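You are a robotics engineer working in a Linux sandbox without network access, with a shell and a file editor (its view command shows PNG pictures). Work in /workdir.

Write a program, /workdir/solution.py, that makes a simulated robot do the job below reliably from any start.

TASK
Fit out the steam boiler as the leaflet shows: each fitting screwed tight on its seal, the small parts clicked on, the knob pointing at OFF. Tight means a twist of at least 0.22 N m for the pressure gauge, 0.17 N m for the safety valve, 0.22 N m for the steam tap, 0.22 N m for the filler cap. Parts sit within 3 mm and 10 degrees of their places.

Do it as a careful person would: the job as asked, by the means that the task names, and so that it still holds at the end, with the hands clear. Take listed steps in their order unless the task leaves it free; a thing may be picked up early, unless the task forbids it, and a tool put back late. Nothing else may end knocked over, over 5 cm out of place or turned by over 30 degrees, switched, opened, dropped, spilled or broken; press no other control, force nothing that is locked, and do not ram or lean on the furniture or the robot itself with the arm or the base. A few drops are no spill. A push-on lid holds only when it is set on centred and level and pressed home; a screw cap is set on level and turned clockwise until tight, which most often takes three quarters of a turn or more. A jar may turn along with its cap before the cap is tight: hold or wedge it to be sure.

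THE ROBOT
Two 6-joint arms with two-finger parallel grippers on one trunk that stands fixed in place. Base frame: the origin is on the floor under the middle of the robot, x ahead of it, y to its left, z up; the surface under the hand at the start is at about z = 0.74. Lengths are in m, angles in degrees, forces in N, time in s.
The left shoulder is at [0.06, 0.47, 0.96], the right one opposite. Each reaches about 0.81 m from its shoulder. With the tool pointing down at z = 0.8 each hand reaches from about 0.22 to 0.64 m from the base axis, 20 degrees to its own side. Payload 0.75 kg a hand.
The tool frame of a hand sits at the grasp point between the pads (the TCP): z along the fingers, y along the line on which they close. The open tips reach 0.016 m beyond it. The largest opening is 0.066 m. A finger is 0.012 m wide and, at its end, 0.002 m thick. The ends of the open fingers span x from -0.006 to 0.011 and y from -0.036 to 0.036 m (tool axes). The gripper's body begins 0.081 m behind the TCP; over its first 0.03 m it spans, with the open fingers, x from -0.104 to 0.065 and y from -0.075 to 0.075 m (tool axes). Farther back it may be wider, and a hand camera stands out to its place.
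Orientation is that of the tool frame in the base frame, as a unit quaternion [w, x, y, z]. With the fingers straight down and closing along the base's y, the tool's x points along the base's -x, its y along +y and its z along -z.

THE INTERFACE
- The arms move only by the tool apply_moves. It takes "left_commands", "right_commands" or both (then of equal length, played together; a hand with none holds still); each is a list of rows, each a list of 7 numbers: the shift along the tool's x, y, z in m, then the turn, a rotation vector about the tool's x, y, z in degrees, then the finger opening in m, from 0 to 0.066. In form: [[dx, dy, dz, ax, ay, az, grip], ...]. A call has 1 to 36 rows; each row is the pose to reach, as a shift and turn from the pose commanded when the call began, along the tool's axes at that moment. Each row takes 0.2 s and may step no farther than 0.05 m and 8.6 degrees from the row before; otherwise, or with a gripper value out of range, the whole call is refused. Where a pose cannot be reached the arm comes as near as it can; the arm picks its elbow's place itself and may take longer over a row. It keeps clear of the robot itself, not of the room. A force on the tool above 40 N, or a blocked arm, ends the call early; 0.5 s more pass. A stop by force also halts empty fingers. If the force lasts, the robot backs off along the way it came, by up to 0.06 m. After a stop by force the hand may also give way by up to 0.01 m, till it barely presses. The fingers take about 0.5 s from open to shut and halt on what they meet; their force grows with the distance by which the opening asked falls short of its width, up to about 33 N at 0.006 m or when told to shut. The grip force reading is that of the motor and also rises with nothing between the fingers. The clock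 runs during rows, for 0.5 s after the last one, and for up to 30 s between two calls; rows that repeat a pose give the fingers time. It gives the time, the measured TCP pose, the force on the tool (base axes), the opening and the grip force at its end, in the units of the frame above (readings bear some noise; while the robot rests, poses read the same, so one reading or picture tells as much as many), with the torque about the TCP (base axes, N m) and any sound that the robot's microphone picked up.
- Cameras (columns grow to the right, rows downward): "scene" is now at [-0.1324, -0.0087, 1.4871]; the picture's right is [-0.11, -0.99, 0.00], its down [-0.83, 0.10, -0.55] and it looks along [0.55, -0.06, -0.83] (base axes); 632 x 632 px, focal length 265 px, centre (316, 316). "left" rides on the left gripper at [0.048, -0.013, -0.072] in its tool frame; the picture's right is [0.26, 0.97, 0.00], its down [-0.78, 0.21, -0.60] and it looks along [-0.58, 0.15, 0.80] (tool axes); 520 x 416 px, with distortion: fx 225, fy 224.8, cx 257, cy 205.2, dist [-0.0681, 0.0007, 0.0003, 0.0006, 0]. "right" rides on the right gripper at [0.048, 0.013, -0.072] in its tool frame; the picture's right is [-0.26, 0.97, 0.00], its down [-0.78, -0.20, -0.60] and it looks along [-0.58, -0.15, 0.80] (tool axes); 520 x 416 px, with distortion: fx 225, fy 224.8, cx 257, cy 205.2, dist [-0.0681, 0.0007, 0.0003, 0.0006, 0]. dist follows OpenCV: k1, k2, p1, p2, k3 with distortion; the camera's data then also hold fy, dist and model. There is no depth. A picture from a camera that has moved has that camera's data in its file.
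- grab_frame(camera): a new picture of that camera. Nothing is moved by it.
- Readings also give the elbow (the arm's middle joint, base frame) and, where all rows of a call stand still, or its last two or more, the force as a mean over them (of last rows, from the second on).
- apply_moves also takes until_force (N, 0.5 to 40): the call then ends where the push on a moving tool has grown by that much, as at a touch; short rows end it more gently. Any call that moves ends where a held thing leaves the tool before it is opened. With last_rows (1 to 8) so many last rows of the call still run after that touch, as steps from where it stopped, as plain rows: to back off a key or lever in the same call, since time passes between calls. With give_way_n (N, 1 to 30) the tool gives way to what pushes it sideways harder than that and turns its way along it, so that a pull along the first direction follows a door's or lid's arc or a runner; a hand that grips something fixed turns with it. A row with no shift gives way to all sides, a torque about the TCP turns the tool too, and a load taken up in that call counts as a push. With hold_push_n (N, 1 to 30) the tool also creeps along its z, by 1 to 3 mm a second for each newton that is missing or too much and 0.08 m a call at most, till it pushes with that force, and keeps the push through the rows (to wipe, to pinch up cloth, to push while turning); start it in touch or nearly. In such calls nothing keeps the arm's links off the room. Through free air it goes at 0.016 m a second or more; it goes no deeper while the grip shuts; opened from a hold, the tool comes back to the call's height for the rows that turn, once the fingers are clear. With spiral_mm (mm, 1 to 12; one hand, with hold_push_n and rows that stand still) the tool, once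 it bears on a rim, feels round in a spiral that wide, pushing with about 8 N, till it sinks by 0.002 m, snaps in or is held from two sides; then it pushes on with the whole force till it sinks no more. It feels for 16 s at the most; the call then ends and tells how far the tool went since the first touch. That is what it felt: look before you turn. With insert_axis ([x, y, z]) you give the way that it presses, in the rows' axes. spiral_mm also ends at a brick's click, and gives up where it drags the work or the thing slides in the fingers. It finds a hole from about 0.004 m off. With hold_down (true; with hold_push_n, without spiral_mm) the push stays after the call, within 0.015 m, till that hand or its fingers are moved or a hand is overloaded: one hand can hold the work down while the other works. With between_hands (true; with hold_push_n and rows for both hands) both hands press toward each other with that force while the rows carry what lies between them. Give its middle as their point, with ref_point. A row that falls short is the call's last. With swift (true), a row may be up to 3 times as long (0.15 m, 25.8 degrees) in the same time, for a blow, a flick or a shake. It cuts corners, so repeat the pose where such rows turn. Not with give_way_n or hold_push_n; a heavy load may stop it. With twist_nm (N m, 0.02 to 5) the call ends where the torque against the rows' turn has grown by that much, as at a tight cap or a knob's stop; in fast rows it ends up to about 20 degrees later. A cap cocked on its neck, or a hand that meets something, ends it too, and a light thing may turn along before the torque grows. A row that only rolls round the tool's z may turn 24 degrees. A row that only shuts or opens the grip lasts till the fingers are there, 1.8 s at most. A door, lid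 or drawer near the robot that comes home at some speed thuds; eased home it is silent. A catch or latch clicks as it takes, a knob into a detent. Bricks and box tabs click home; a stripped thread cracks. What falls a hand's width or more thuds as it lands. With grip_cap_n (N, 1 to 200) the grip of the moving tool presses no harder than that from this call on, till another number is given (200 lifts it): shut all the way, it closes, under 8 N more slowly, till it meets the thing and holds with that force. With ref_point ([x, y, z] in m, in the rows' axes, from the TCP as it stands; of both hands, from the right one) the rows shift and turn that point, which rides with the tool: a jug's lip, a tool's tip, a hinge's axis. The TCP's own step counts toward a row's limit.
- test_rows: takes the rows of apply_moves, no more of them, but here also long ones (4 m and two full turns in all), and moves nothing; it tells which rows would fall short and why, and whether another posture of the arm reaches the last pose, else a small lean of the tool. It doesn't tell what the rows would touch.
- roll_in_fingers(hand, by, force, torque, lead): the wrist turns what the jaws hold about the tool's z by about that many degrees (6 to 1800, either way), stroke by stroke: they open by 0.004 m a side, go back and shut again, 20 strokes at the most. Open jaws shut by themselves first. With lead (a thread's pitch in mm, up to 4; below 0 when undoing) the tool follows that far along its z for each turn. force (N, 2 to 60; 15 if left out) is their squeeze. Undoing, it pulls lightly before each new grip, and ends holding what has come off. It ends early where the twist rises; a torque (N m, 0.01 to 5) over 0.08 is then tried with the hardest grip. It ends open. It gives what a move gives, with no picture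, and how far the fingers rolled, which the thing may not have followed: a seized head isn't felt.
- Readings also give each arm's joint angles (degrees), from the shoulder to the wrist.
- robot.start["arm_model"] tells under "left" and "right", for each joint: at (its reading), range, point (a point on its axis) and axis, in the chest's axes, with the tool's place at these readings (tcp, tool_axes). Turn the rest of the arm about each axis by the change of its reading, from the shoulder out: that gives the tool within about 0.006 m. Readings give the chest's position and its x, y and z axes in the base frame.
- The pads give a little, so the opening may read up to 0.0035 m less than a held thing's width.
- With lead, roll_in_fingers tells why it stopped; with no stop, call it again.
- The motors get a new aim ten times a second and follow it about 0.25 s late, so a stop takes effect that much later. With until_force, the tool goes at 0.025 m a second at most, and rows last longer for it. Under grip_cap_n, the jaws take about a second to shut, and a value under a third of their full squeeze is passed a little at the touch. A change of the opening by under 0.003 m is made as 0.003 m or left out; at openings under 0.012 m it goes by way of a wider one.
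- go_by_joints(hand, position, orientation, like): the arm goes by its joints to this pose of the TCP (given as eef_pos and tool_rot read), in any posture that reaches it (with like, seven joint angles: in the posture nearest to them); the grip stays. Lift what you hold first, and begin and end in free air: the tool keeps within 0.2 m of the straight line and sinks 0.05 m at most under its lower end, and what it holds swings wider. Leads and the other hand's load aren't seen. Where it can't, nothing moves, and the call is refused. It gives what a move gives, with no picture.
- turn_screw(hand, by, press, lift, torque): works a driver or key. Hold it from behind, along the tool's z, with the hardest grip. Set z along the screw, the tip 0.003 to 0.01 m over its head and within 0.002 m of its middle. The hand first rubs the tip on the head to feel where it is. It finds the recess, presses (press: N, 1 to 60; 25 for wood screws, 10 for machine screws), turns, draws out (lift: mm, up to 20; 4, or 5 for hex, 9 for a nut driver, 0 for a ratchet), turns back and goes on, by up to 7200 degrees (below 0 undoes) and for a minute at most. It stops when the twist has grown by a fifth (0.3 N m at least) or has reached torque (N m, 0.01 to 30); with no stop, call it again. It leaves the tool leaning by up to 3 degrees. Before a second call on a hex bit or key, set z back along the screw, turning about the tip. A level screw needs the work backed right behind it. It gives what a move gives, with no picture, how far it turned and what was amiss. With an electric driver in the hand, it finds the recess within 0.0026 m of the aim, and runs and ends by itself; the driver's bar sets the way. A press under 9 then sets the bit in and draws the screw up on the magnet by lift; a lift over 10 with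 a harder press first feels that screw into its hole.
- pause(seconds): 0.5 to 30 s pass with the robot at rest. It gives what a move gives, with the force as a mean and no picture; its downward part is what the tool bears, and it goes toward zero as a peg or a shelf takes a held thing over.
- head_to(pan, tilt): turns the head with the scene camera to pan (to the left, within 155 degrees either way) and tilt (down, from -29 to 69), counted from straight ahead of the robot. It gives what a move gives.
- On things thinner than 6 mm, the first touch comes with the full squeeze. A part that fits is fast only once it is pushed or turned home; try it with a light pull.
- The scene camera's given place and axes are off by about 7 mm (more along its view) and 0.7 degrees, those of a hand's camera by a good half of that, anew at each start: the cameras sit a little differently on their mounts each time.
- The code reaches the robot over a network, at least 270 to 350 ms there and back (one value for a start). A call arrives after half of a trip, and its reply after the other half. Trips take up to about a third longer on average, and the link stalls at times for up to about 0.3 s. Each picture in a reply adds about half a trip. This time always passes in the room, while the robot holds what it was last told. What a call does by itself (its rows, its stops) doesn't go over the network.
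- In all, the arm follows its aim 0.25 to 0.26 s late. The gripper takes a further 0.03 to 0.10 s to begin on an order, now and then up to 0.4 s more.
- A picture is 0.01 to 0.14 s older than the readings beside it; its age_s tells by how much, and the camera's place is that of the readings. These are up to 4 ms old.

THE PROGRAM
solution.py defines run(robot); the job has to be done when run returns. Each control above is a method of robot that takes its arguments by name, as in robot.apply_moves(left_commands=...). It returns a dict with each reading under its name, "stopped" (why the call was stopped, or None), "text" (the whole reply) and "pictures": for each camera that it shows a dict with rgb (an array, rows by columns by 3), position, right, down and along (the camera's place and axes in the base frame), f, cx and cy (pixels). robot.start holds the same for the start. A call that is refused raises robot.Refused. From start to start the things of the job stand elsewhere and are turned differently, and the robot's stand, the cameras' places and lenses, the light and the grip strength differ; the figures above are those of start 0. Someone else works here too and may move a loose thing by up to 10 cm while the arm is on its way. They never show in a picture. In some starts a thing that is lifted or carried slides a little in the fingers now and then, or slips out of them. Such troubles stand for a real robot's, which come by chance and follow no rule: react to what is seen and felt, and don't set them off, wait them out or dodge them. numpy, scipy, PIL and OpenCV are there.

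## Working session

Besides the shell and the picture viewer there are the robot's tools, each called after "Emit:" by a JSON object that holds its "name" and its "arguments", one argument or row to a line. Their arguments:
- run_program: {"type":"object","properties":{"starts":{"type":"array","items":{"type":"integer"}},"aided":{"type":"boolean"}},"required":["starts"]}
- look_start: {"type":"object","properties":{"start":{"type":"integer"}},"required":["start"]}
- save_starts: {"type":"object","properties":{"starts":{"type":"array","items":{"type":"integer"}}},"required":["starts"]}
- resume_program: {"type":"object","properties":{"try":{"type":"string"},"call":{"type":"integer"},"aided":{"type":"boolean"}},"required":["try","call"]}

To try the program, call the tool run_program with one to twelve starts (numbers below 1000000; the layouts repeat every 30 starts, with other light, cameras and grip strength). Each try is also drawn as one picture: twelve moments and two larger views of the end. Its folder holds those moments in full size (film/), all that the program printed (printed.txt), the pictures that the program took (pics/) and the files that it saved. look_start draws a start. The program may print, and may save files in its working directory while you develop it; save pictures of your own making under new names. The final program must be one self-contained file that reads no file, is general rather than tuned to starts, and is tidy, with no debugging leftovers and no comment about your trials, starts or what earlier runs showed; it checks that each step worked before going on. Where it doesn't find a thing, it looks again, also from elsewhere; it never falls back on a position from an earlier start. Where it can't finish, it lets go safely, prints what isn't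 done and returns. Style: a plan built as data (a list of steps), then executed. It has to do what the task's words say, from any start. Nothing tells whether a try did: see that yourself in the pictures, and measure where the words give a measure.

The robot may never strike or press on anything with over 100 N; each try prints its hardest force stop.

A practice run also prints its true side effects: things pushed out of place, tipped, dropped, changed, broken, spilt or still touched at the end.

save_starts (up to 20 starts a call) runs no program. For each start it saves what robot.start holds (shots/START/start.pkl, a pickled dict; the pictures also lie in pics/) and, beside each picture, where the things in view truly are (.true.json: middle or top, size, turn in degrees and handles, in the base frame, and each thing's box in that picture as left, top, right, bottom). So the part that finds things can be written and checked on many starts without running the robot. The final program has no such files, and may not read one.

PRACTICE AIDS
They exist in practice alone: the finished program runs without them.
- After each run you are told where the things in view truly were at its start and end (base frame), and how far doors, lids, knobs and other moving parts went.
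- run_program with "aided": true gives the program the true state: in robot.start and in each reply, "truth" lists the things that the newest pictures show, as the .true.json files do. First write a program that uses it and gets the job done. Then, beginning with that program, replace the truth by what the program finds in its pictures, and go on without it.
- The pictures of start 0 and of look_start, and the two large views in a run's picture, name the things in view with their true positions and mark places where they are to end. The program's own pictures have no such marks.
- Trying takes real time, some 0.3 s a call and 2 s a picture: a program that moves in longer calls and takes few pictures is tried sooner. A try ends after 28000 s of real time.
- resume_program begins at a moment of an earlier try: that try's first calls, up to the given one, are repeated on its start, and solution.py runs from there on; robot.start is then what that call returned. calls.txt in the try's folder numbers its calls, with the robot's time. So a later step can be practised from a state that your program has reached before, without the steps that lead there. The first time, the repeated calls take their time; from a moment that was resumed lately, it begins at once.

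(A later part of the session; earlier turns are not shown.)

View /workdir/dev/m.png

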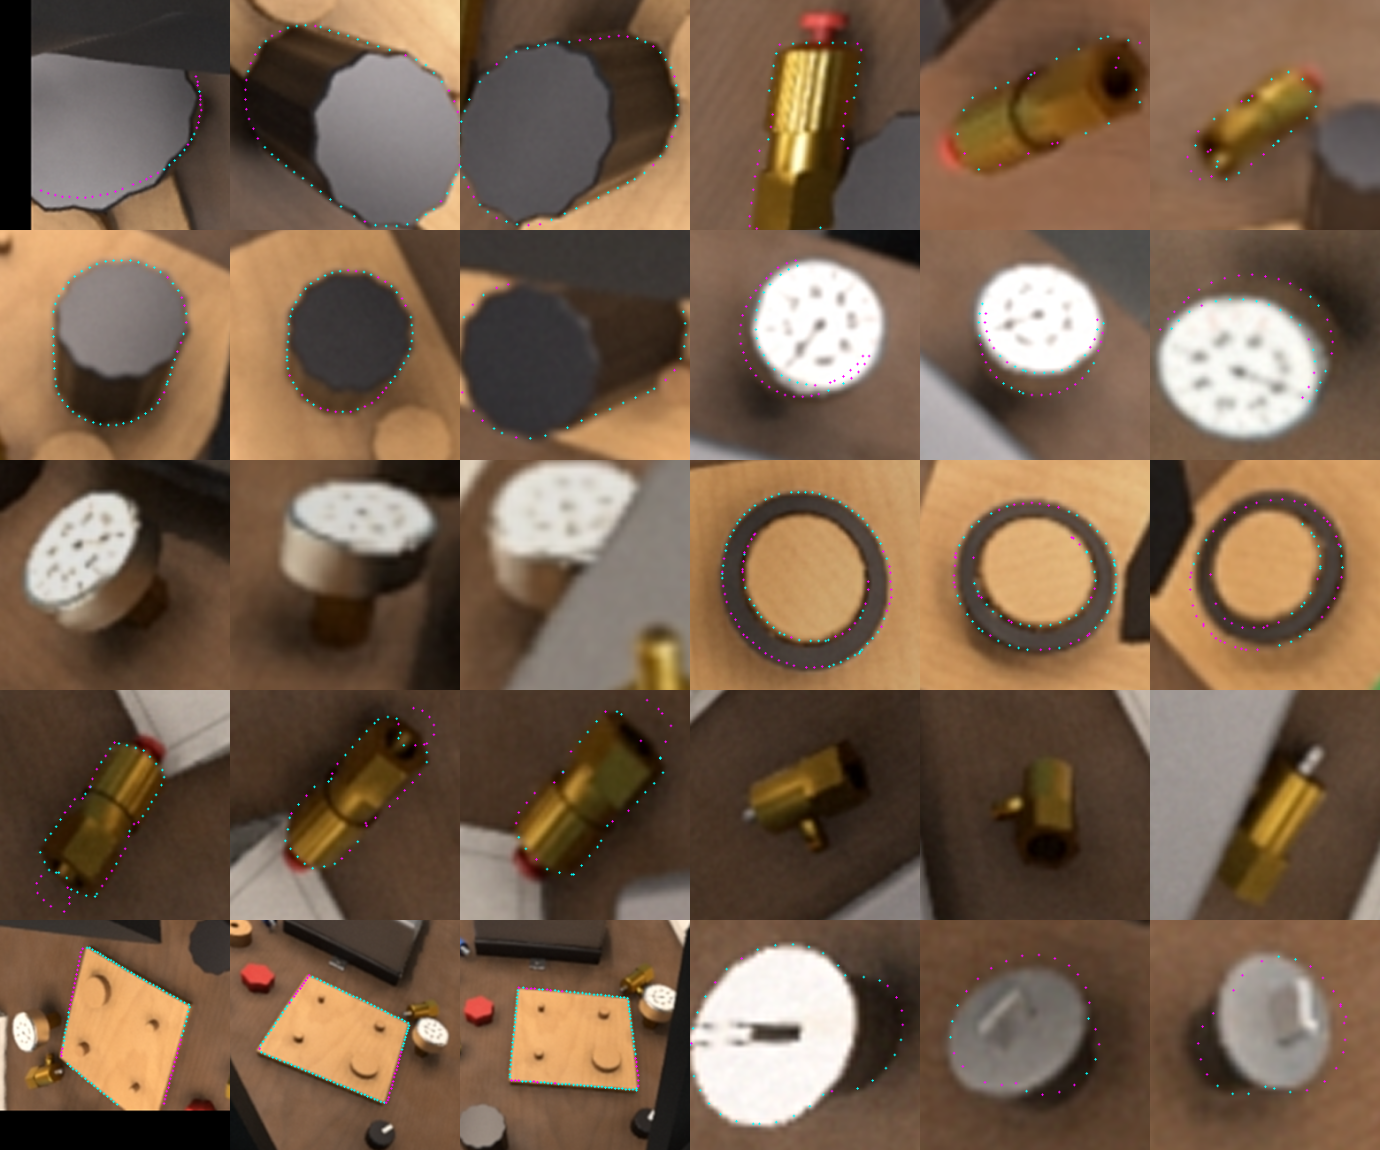

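```bash
cd /workdir; ls; wc -l src/*.py dev/*.py; cat src/a_geometry.py src/b_arm.py
```

```text
dev
mk.sh
pics
runs
shots
solution.py
src
start0
tab.py
   102 src/a_geometry.py
   172 src/b_arm.py
   128 src/c_space.py
   128 src/d_solids.py
   210 src/e_vision.py
   132 src/f_things.py
   295 src/g_world.py
    79 src/h_moves.py
   131 dev/a_geometry.py
    40 dev/ba.py
   121 dev/base.py
    43 dev/boil.py
    14 dev/boil2.py
    20 dev/cam.py
    13 dev/e1.py
    18 dev/e2.py
    27 dev/e3.py
    64 dev/e4.py
    17 dev/e5.py
    20 dev/e6.py
    21 dev/fake.py
    20 dev/fing.py
    48 dev/fing2.py
    58 dev/kba.py
    35 dev/kin.py
    28 dev/lib.py
    17 dev/mont.py
    35 dev/pm.py
    30 dev/rec.py
    24 dev/t1.py
    27 dev/t10.py
    24 dev/t11.py
     7 dev/t12.py
    15 dev/t13.py
    18 dev/t14.py
    21 dev/t15.py
    16 dev/t16.py
    16 dev/t2.py
    15 dev/t3.py
    23 dev/t4.py
    22 dev/t5.py
    21 dev/t6.py
    12 dev/t7.py
    28 dev/t8.py
    19 dev/t9.py
    15 dev/top.py
   114 dev/vis0.py
  2503 total
from functools import cached_property

import cv2
import numpy as np
from scipy.spatial import ConvexHull
from scipy.spatial.transform import Rotation

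# ---------------------------------------------------------------------------- rigid geometry
# Poses are 4x4 matrices, lengths are in metres and angles in degrees.

MM = 0.001
UP = np.array([0.0, 0.0, 1.0])
norm = np.linalg.norm


def unit(v):
    return np.asarray(v, float) / np.maximum(norm(v, axis=-1, keepdims=True), 1e-12)


def ramp(value, low, high):
    return np.clip((value - low) / (high - low), 0, 1)


def turn(vector):
    return Rotation.from_rotvec(np.radians(vector)).as_matrix()


def turn_of(R):
    return Rotation.from_matrix(R).as_rotvec(degrees=True)


def pose(p=(0, 0, 0), R=None):
    T = np.eye(4)
    T[:3, 3] = p
    if R is not None:
        T[:3, :3] = R
    return T


def identities(shape):
    return np.tile(np.eye(4), shape + (1, 1))


def rot(axis, angle):
    """The turn about the axis 'x', 'y' or 'z'; an array of angles gives an array of poses."""
    i, j = {'x': (1, 2), 'y': (2, 0), 'z': (0, 1)}[axis]
    T = identities(np.shape(angle))
    T[..., i, i] = T[..., j, j] = np.cos(np.radians(angle))
    T[..., j, i] = np.sin(np.radians(angle))
    T[..., i, j] = -T[..., j, i]
    return T


def shift(x=0.0, y=0.0, z=0.0):
    T = identities(np.broadcast(x, y, z).shape)
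    T[..., 0, 3], T[..., 1, 3], T[..., 2, 3] = x, y, z
    return T


def inverse(T):
    return np.linalg.inv(T)


def apply(T, points):
    points = np.asarray(points, float)
    if points.ndim == 1:
        return T[..., :3, :3] @ points + T[..., :3, 3]
    return points @ np.swapaxes(T[..., :3, :3], -1, -2) + T[..., None, :3, 3]


def nudge(T, x, centre=None):
    """T shifted by x[:3] and turned by x[3:] about a centre, all in the outer frame."""
    x = np.asarray(x, float)
    centre = T[:3, 3] if centre is None else centre
    move = identities(x.shape[:-1])
    move[..., :3, :3] = turn(x[..., 3:6])
    move[..., :3, 3] = centre + x[..., :3] - move[..., :3, :3] @ centre
    return move @ T


def gap(A, B):
    """The nudge that takes pose B to pose A."""
    return np.r_[A[:3, 3] - B[:3, 3], turn_of(A[:3, :3] @ B[:3, :3].T)]


def between(A, B, step=0.006, swing=3.0):
    """Poses along the straight way from A to B, both included."""
    x = gap(B, A)
    count = int(max(norm(x[:3]) / step, norm(x[3:]) / swing)) + 2
    return nudge(A, np.linspace(0, 1, count)[:, None] * x)


def wrap(angle, period=360.0):
    return (angle + period / 2) % period - period / 2


def heading(v):
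    return np.degrees(np.arctan2(v[..., 1], v[..., 0]))


def angle_between(a, b):
    return np.degrees(np.arccos(np.clip((unit(a) * unit(b)).sum(-1), -1, 1)))


# ---------------------------------------------------------------------------- the arms
# Joints: waist, shoulder, elbow, forearm roll, wrist pitch, wrist roll.

SIDES = ('left', 'right')
SIGN = {'left': 1, 'right': -1}
SHOULDER = {side: np.array([0.06, 0.47 * SIGN[side], 0.96]) for side in SIDES}
UPPER_ARM, CRANK, FOREARM, HAND = np.hypot(0.3, 0.06), np.degrees(np.arctan2(0.06, 0.3)), 0.3, 0.2
LOWEST = np.array([-110, -70, 34, -160, 15, -168.0])
HIGHEST = np.array([110, 64, 165, 160, 119, 168.0])
WIDE = 0.066
TIP = np.array([0.0043, 0.0, 0.016])
SAG = np.array([[0, 0, 0, 0], [0.03, 3.83, 2.31, 1.71], [-0.35, 0, 2.43, 0.19], [0, 0, 0, 0], [0, 0, 0, 0], [0, 0, 0, 0]])
FRICTION = np.array([[0.1, 0, 0, 0], [0.5, 1.46, 1.36, 0.51], [0.05, 0, 1.68, -1.92]] + [[0.2, 0, 0, 0]] * 3)


class Trouble(Exception):
    """A step went otherwise than planned."""


def forward(side, q):
    """The tool pose at joint angles q."""
    q = np.moveaxis(np.asarray(q, float), -1, 0)
    return (shift(*SHOULDER[side]) @ rot('z', q[0]) @ rot('y', q[1]) @ shift(0.06, 0, 0.3) @ rot('y', q[2])
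            @ shift(z=FOREARM) @ rot('z', q[3]) @ rot('y', q[4]) @ rot('z', q[5]) @ shift(z=HAND))


def solve(side, T):
    """The joint angles for tool pose T, with the elbow up and the wrist bent down."""
    wrist = T[..., :3, 3] - HAND * T[..., :3, 2] - SHOULDER[side]
    cosine = ((wrist ** 2).sum(-1) - UPPER_ARM ** 2 - FOREARM ** 2) / (2 * UPPER_ARM * FOREARM)
    bend = np.arccos(np.clip(cosine, -1, 1))
    pitch = np.arctan2(norm(wrist[..., :2], axis=-1), wrist[..., 2]) \
        - np.arctan2(FOREARM * np.sin(bend), UPPER_ARM + FOREARM * np.cos(bend))
    waist, shoulder, elbow = heading(wrist), np.degrees(pitch) - CRANK, np.degrees(bend) + CRANK
    M = rot('y', -shoulder - elbow) @ rot('z', -waist) @ T
    return np.stack([waist, shoulder, elbow, heading(M[..., :2, 2]), angle_between(M[..., :3, 2], UP),
                     heading(M[..., 2, :2] * [-1, 1])], -1)


def slack(q):
    """Degrees left to the nearest working limit of a joint; negative beyond one."""
    return np.minimum(q - LOWEST, HIGHEST - q).min(-1)


def jacobian(side, q, point):
    """How a point on the tool shifts, and the tool turns, for a degree of each joint."""
    T = forward(side, np.vstack([q, q + 0.01 * np.eye(6)])) @ pose(point)
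    return np.stack([gap(moved, T[0]) * 100 for moved in T[1:]], 1)


def nominal_mount(side):
    s = SIGN[side]
    axes = np.array([[0.2572 * s, 0.9663, 0], [-0.7755, 0.2064 * s, -0.5966], [-0.5765, 0.1534 * s, 0.8026]])
    return pose([0.048, -0.013 * s, -0.072], Rotation.from_matrix(axes.T).as_matrix())


def servo_model(q):
    """How far each joint sags from its aim, and how far friction makes it trail."""
    shoulder, elbow = np.radians(q[..., 1]), np.radians(q[..., 2])
    upper, fore = 0.06 * np.cos(shoulder) + 0.3 * np.sin(shoulder), 0.3 * np.sin(shoulder + elbow)
    hand = HAND * (rot('z', -q[..., 0]) @ forward('left', q))[..., 0, 2]
    levers = np.stack([np.ones(upper.shape), upper, fore, hand], -1)
    return levers @ SAG.T, levers @ FRICTION.T


class Arm:
    """One arm: what it was told, what it reads, and where it truly is."""

    def __init__(self, robot, side):
        self.robot, self.side = robot, side
        self.offset = np.zeros(6)
        self.mount, self.stand = nominal_mount(side), np.eye(4)
        self.aim, self.in_step = None, False
        self.lean = np.zeros(6)
        self.grip = WIDE
        self.held, self.in_hand = None, None
        self.take_reading(robot.start)

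    def take_reading(self, reply):
        w, x, y, z = reply[self.side + '_tool_rot']
        read = pose(reply[self.side + '_eef_pos'], Rotation.from_quat([x, y, z, w]).as_matrix())
        self.read = solve(self.side, read)
        self.width = reply[self.side + '_gripper_width']
        self.squeeze = reply[self.side + '_grasp_force']
        self.force = np.array(reply[self.side + '_contact_force'])
        self.reply = reply

    @property
    def q(self):
        return self.read + self.offset

    @property
    def tool(self):
        return self.tool_at(self.q)

    def tool_at(self, q):
        return self.stand @ forward(self.side, q)

    def joints_for(self, T):
        return solve(self.side, inverse(self.stand) @ T)

    def jump(self, q):
        """Goes by the joints through free air, which also makes the commanded pose known."""
        aim = q - self.offset - servo_model(q)[0]
        T = forward(self.side, aim)
        x, y, z, w = Rotation.from_matrix(T[:3, :3]).as_quat()
        like = np.insert(aim * [-SIGN[self.side], 1, 1, -SIGN[self.side], 1, -SIGN[self.side]], 2, 0)
        self.take_reading(self.robot.go_by_joints(hand=self.side, position=T[:3, 3].tolist(),
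                                                  orientation=[w, x, y, z], like=like.tolist()))
        self.aim, self.in_step, self.lean = aim, True, np.zeros(6)

    def command(self, aims, pace=1.0, wait=0, **options):
        """Plays a path of commanded joint angles; pace is the share of the top speed."""
        aims = np.vstack([self.aim, aims])
        T = forward(self.side, aims)
        swing = Rotation.from_matrix(np.swapaxes(T[:-1, :3, :3], 1, 2) @ T[1:, :3, :3]).magnitude()
        lengths = np.maximum.reduce([norm(np.diff(T[:, :3, 3], axis=0), axis=1) / 0.042, np.degrees(swing) / 7.6,
                                     np.abs(np.diff(aims, axis=0)).max(1) / 10]) / pace
        clock = np.r_[0, np.cumsum(lengths + 1e-9)]
        ticks = np.linspace(0, clock[-1], int(clock[-1]) + 2)[1:]
        aims = np.stack([np.interp(ticks, clock, joint) for joint in aims.T], 1)
        aims = np.vstack([aims, np.tile(aims[-1], (wait, 1))])
        while len(aims):
            steps = inverse(forward(self.side, self.aim)) @ forward(self.side, aims[:36])
            turns = turn_of(steps[:, :3, :3])
            count = 1 + int(np.cumprod(norm(np.diff(turns, axis=0), axis=1) < 8.5).sum())
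            rows = np.c_[steps[:, :3, 3], turns, np.full(len(steps), self.grip)][:count]
            lead = self.aim - self.read
            reply = self.robot.apply_moves(**{self.side + '_commands': rows.tolist()}, **options)
            self.take_reading(reply)
            self.aim, aims = aims[count - 1], aims[count:]
            if reply['stopped'] or 'out of reach' in reply['text']:
                self.aim, self.in_step = self.read + (0 if reply['stopped'] else np.clip(lead, -1, 1)), False
                return False
        return True

    def follow(self, path, **options):
        """Leads the joints along a path of true angles, allowing for their sag and friction."""
        path = np.vstack([self.q, path])
        leans = [self.lean]
        for step in np.diff(path, axis=0):
            leans.append(np.clip(leans[-1] + step / 0.2, -1, 1))
        sag, friction = servo_model(path)
        aims = path - self.offset - sag + 0.85 * friction * leans
        aims += (self.aim - aims[0]) * np.exp(-norm(path - path[0], axis=1, keepdims=True) / 40)
        self.lean = leans[-1]
        return self.command(aims[1:], **options)

    def slide(self, T, **options):
        """Moves the tool along a straight line."""
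        path = self.joints_for(between(self.tool, T)[1:])
        if slack(path).min() < -5:
            raise Trouble('the arm cannot reach that far')
        return self.follow(path, **options)

    def home_in(self, T, point=TIP, across=0.4 * MM, height=1.0 * MM, tries=6):
        """Corrects the pose till a point that rides on the tool is where it would be with the tool at T.
        The shoulder and the elbow stick, so the other joints take up what is left sideways."""
        tolerance = np.array([across, across, height, 0.7, 0.7, 0.7])
        for _ in range(tries):
            error = gap(T @ pose(point), self.tool @ pose(point)) / tolerance
            if max(norm(error[:2]), abs(error[2]), norm(error[3:]) / 1.5) < 1:
                return True
            J = jacobian(self.side, self.q, point) / tolerance[:, None]
            step = np.linalg.solve(J, error)
            reversing = (step * self.lean < 0.5 * np.abs(step)) & (np.abs(step) < 0.35)
            cost = np.where(reversing, [0.1, 400, 100, 1, 1, 1], 0.1)
            if not self.follow([self.q + np.linalg.solve(J.T @ J + np.diag(cost), J.T @ error)], pace=0.5):
                raise Trouble('the arm was stopped')
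        return False
```

```bash
cd /workdir; cat src/c_space.py src/d_solids.py
```

```text
# ---------------------------------------------------------------------------- free space

TABLE = 0.74


class Bulk:
    """A box or an upright cylinder in its own frame, for keeping clear of."""

    def __init__(self, T, half, round_=False):
        self.T, self.half, self.round = T, np.asarray(half, float), round_
        self.back, self.radius = inverse(T), norm(half)

    def moved(self, T):
        return Bulk(T @ self.T, self.half, self.round)

    def distance(self, points):
        d = np.abs(points @ self.back[:3, :3].T + self.back[:3, 3])
        if self.round:
            d = np.stack([np.hypot(d[..., 0], d[..., 1]), d[..., 2]], -1)
        d -= self.half[-d.shape[-1]:]
        return norm(np.maximum(d, 0), axis=-1) + np.minimum(d.max(-1), 0)

    def surface(self):
        """Points spread over the outside."""
        heights = np.linspace(-1, 1, int(self.half[2] / 0.006) + 2)
        angles = np.radians(np.arange(0, 360, 30))
        ring = np.c_[np.cos(angles), np.sin(angles)] if self.round else \
            np.array([(1, 1), (1, -1), (-1, 1), (-1, -1)])
        return apply(self.T, np.array([[x, y, z] for z in heights for x, y in ring]) * self.half)


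def post(radius, low, high, at=(0, 0)):
    """A cylinder from sizes in mm."""
    return Bulk(shift(at[0] * MM, at[1] * MM, (low + high) / 2 * MM),
                np.array([radius, radius, (high - low) / 2]) * MM, True)


def slab(x, y, z):
    """A box from its spans in mm."""
    spans = np.array([x, y, z]) * MM
    return Bulk(pose(spans.mean(1)), np.diff(spans)[:, 0] / 2)


def finger_section(z):
    """The spans of a finger at z along the tool: across it, and outward from the half opening (mm)."""
    return [np.interp(z, [-55, 16], ends) for ends in ((-26.4, -0.65), (23.35, 9.17), (7.13, 0), (32.9, 1.93))]


def gripper_balls():
    """Balls (x, y, z, radius in mm) that cover one finger, and those that cover the rest of the hand."""
    finger = []
    for z in (16, 11, 5, -2, -10, -19, -29, -40, -52, -66):
        low, high, inner, outer = finger_section(z)
        high = 29 if z < -45 else high
        finger += [(x, y, z, (16 - z) * 0.04) for x in np.linspace(low, high, 3)
                   for y in ((inner, outer) if z > -15 else (inner, (inner + outer) / 2, outer))]
    body = [(x, y, -97, 19) for x in (-16, 16) for y in np.linspace(-62, 62, 7)]
    body += [(55, y, -88, 18) for y in (-14, 14)] + [(38, 0, -97, 16)]
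    body += [(x, y, z, 23) for x, z in ((-100, -124), (-78, -130), (-50, -130)) for y in (-8, 8)]
    body += [(0, 0, z, 48) for z in (-145, -180, -215)]
    return np.array(finger) * MM, np.array(body) * MM


FINGER_BALLS, BODY_BALLS = gripper_balls()


def hand_balls(width):
    finger = FINGER_BALLS + [0, width / 2, 0, 0]
    return np.vstack([finger, finger * [1, -1, 1, 1], BODY_BALLS])


def clearance(tools, balls, bulks, enough=0.03):
    """For each tool pose, the least gap between the balls that ride on it and the table or a bulk."""
    tools = tools.reshape(-1, 4, 4)
    points = apply(tools, balls[:, :3])
    gaps = np.minimum((points[..., 2] - TABLE - balls[:, 3]).min(1), enough)
    coarse = apply(tools, np.array([(0, 0, -0.02), (0, 0, -0.13)]))
    reach = [np.max((norm(balls[:, :3] - (0, 0, z), axis=1) + balls[:, 3])[part], initial=0) + enough
             for z, part in ((-0.02, balls[:, 2] > -0.06), (-0.13, balls[:, 2] <= -0.06))]
    for bulk in bulks:
        near = (bulk.distance(coarse) < reach).any(1) & (gaps > -0.004)
        if near.any():
            gaps[near] = np.minimum(gaps[near], (bulk.distance(points[near]) - balls[:, 3]).min(1))
    return gaps


def joint_line(a, b):
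    count = int(np.max(np.abs(b - a) * [1, 1, 0.8, 0.3, 0.35, 0.2]) / 1.5) + 2
    return np.linspace(a, b, count)


def route(arm, start, goal, balls, bulks, margin=0.025):
    """A joint path that keeps a margin, less only where it leaves its start and nears its goal."""
    ends = arm.tool_at(np.array([start, goal]))
    end_gaps = clearance(ends, balls, bulks)

    def line_is_free(a, b):
        T = arm.tool_at(joint_line(a, b))
        wanted = [gap_ - 0.002 + 0.2 * norm(T[:, :3, 3] - end[:3, 3], axis=1) for gap_, end in zip(end_gaps, ends)]
        return np.all(clearance(T, balls, bulks) >= np.minimum(margin, np.minimum(*wanted)))

    def lifted(q, height):
        T = arm.tool_at(q)
        inward = unit((SHOULDER[arm.side] - T[:3, 3]) * [1, 1, 0])
        options = arm.joints_for(np.array([pose(UP * height + inward * d) @ T for d in np.arange(0, 0.16, 0.015)]))
        return next((option for option in options if slack(option) > -3), q)

    heights = (0, 0.04, 0.08, 0.13, 0.19, 0.26)
    leaving, nearing = ([q if h == 0 else lifted(q, h) for h in heights] for q in (start, goal))
    ways = [[start, leaving[i], nearing[j], goal] for i in range(6) for j in range(6)]
    ways.sort(key=lambda way: sum(len(joint_line(a, b)) for a, b in zip(way, way[1:])))
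    rng = np.random.default_rng(0)
    for _ in range(40):
        via = (start + goal) / 2 + rng.normal(size=6) * [20, 12, 15, 20, 15, 20] + [0, -25, 10, 0, 0, 0]
        ways.append([start, leaving[rng.integers(4)], np.clip(via, LOWEST, HIGHEST), nearing[rng.integers(4)], goal])
    checked = {}
    for way in ways:
        for a, b in zip(way, way[1:]):
            key = a.tobytes() + b.tobytes()
            if key not in checked:
                checked[key] = line_is_free(a, b)
            if not checked[key]:
                break
        else:
            return np.vstack([start] + [joint_line(a, b)[1:] for a, b in zip(way, way[1:])])
    return None


# ---------------------------------------------------------------------------- shapes, as cameras see them

RED, GREEN, BLUE, BRASS, STEEL, GREY, BLACK, WHITE, WOOD, HOLE, NOTHING = range(11)


class Solid:
    """A convex body of one material, lofted through rings of corner points."""

    def __init__(self, rings, material):
        a = np.asarray(rings, float)
        b = np.roll(a, -1, 1)
        count, sides = a.shape[:2]
        self.material, self.rings, self.corners = material, a, a.reshape(-1, 3)
        self.centre = self.corners.mean(0)
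        self.radius = norm(self.corners - self.centre, axis=1).max()
        caps = [np.cross(a[i], b[i]).sum(0) for i in (0, -1)]
        normals = unit(np.vstack([np.cross(b[1:] - a[:-1], a[1:] - b[:-1]).reshape(-1, 3), caps]))
        on_face = np.vstack([((a[1:] + b[:-1]) / 2).reshape(-1, 3), a[0, 0], a[-1, 0]])
        self.normals = normals * np.sign(((on_face - self.centre) * normals).sum(1))[:, None]
        self.offsets = (self.normals * on_face).sum(1)
        walls = np.arange((count - 1) * sides).reshape(count - 1, sides)
        bands = np.vstack([np.full(sides, walls.size), walls, np.full(sides, walls.size + 1)])
        self.start = np.vstack([a.reshape(-1, 3), a[:-1].reshape(-1, 3)])
        self.end = np.vstack([b.reshape(-1, 3), a[1:].reshape(-1, 3)])
        self.faces = np.c_[np.r_[bands[:-1].ravel(), walls.ravel()],
                           np.r_[bands[1:].ravel(), np.roll(walls, 1, 1).ravel()]]

    def moved(self, T):
        return Solid(apply(T, self.rings), self.material)

    def hit(self, eye, rays):
        """Distance along each unit ray to this solid, infinite where the ray misses it."""
        slope = rays @ self.normals.T + 1e-12
        t = (self.offsets - self.normals @ eye) / slope
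        enter = np.where(slope < 0, t, -np.inf).max(1)
        leave = np.where(slope > 0, t, np.inf).min(1)
        return np.where((enter < leave) & (enter > 0), enter, np.inf)

    def outline(self, eye):
        """Start, end and outward direction of the edges that bound this solid as seen from the eye."""
        front = self.normals @ eye > self.offsets
        edges = front[self.faces[:, 0]] != front[self.faces[:, 1]]
        return self.start[edges], self.end[edges], self.normals[self.faces[edges]].sum(1)


def lathe(material, profile, at=(0, 0), sides=24, phase=0.0, frame=None):
    """A turned solid from (radius, height) pairs in mm; with few sides, a prism."""
    angles = np.radians(phase + np.arange(sides) * 360 / sides)
    grow = 1 + 3.3 / sides ** 2 if sides > 10 else 1.0
    rings = np.array([np.c_[at[0] + r * grow * np.cos(angles), at[1] + r * grow * np.sin(angles),
                            np.full(sides, z)] for r, z in profile]) * MM
    return Solid(rings if frame is None else apply(frame, rings), material)


def drum(material, radius, low, high, chamfer=0.0, **placing):
    top = [(radius, high - chamfer), (radius - chamfer, high)] if chamfer else [(radius, high)]
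    return lathe(material, [(radius, low)] + top, **placing)


def loft(material, *sections):
    """A solid through rectangles, each given as (x span, y span, height) in mm."""
    return Solid(np.array([[(x[0], y[0], z), (x[1], y[0], z), (x[1], y[1], z), (x[0], y[1], z)]
                           for x, y, z in sections]) * MM, material)


def block(material, x, y, z):
    return loft(material, (x, y, z[0]), (x, y, z[1]))


def ring(material, inner, outer, height, pieces=18):
    """The pieces of a flat ring, from sizes in mm."""
    angles = np.linspace(0, 2 * np.pi, pieces + 1)
    spokes = np.c_[np.cos(angles), np.sin(angles), 0 * angles] * (1 + 3.3 / pieces ** 2)
    return [Solid((np.array([inner * a, outer * a, outer * b, inner * b]) + [[[0, 0, 0]], [[0, 0, height]]]) * MM,
                  material) for a, b in zip(spokes, spokes[1:])]


def within_cone(centres, radii, rays):
    """Which balls each ray from the origin passes through: one row for a ball."""
    along = np.maximum(centres @ rays.T, 0)
    return (centres ** 2).sum(-1)[..., None] - along ** 2 < np.square(radii)[..., None]


class Shape:
    """Solids that move as one."""

    def __init__(self, *solids):
        self.solids = solids
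        self.centres = np.array([solid.centre for solid in solids])
        self.radii = np.array([solid.radius for solid in solids])
        self.corners = np.vstack([solid.corners for solid in solids])
        self.centre = (self.corners.min(0) + self.corners.max(0)) / 2
        self.radius = norm(self.corners - self.centre, axis=1).max()

    @cached_property
    def skin(self):
        """Points spread evenly over the open faces, with their normals and materials."""
        rng, samples = np.random.default_rng(0), []
        hulls = [ConvexHull(solid.corners) for solid in self.solids]
        density = 300 / sum(hull.area for hull in hulls)
        for solid, hull in zip(self.solids, hulls):
            a, b, c = np.moveaxis(solid.corners[hull.simplices], 1, 0)
            areas = np.cumsum(norm(np.cross(b - a, c - a), axis=1)) / 2 * density
            faces = np.searchsorted(areas, np.arange(rng.random(), areas[-1]))
            points = np.einsum('nk,nkd->nd', rng.dirichlet([1, 1, 1], len(faces)), solid.corners[hull.simplices[faces]])
            samples.append(np.c_[points, hull.equations[faces, :3], np.full(len(faces), solid.material)])
        samples = np.vstack(samples)
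        outside = samples[:, :3] + 0.02 * MM * samples[:, 3:6]
        buried = np.any([(outside @ solid.normals.T < solid.offsets).all(1) for solid in self.solids], 0)
        return samples[~buried, :3], samples[~buried, 3:6], samples[~buried, 6].astype(int)


def cast(bodies, rays):
    """Distance and material of what each ray meets first; bodies are (shape, pose in the camera's frame)."""
    distance, material = np.full(len(rays), np.inf), np.full(len(rays), NOTHING)
    for shape, T in bodies:
        near = np.flatnonzero(within_cone(apply(T, shape.centre), shape.radius, rays))
        if not len(near):
            continue
        eye, local = -T[:3, 3] @ T[:3, :3], rays[near] @ T[:3, :3]
        for solid, passes in zip(shape.solids, within_cone(shape.centres - eye, shape.radii, local)):
            if passes.any():
                t, which = solid.hit(eye, local[passes]), near[passes]
                closer = t < distance[which]
                distance[which[closer]], material[which[closer]] = t[closer], solid.material
    return distance, material
```

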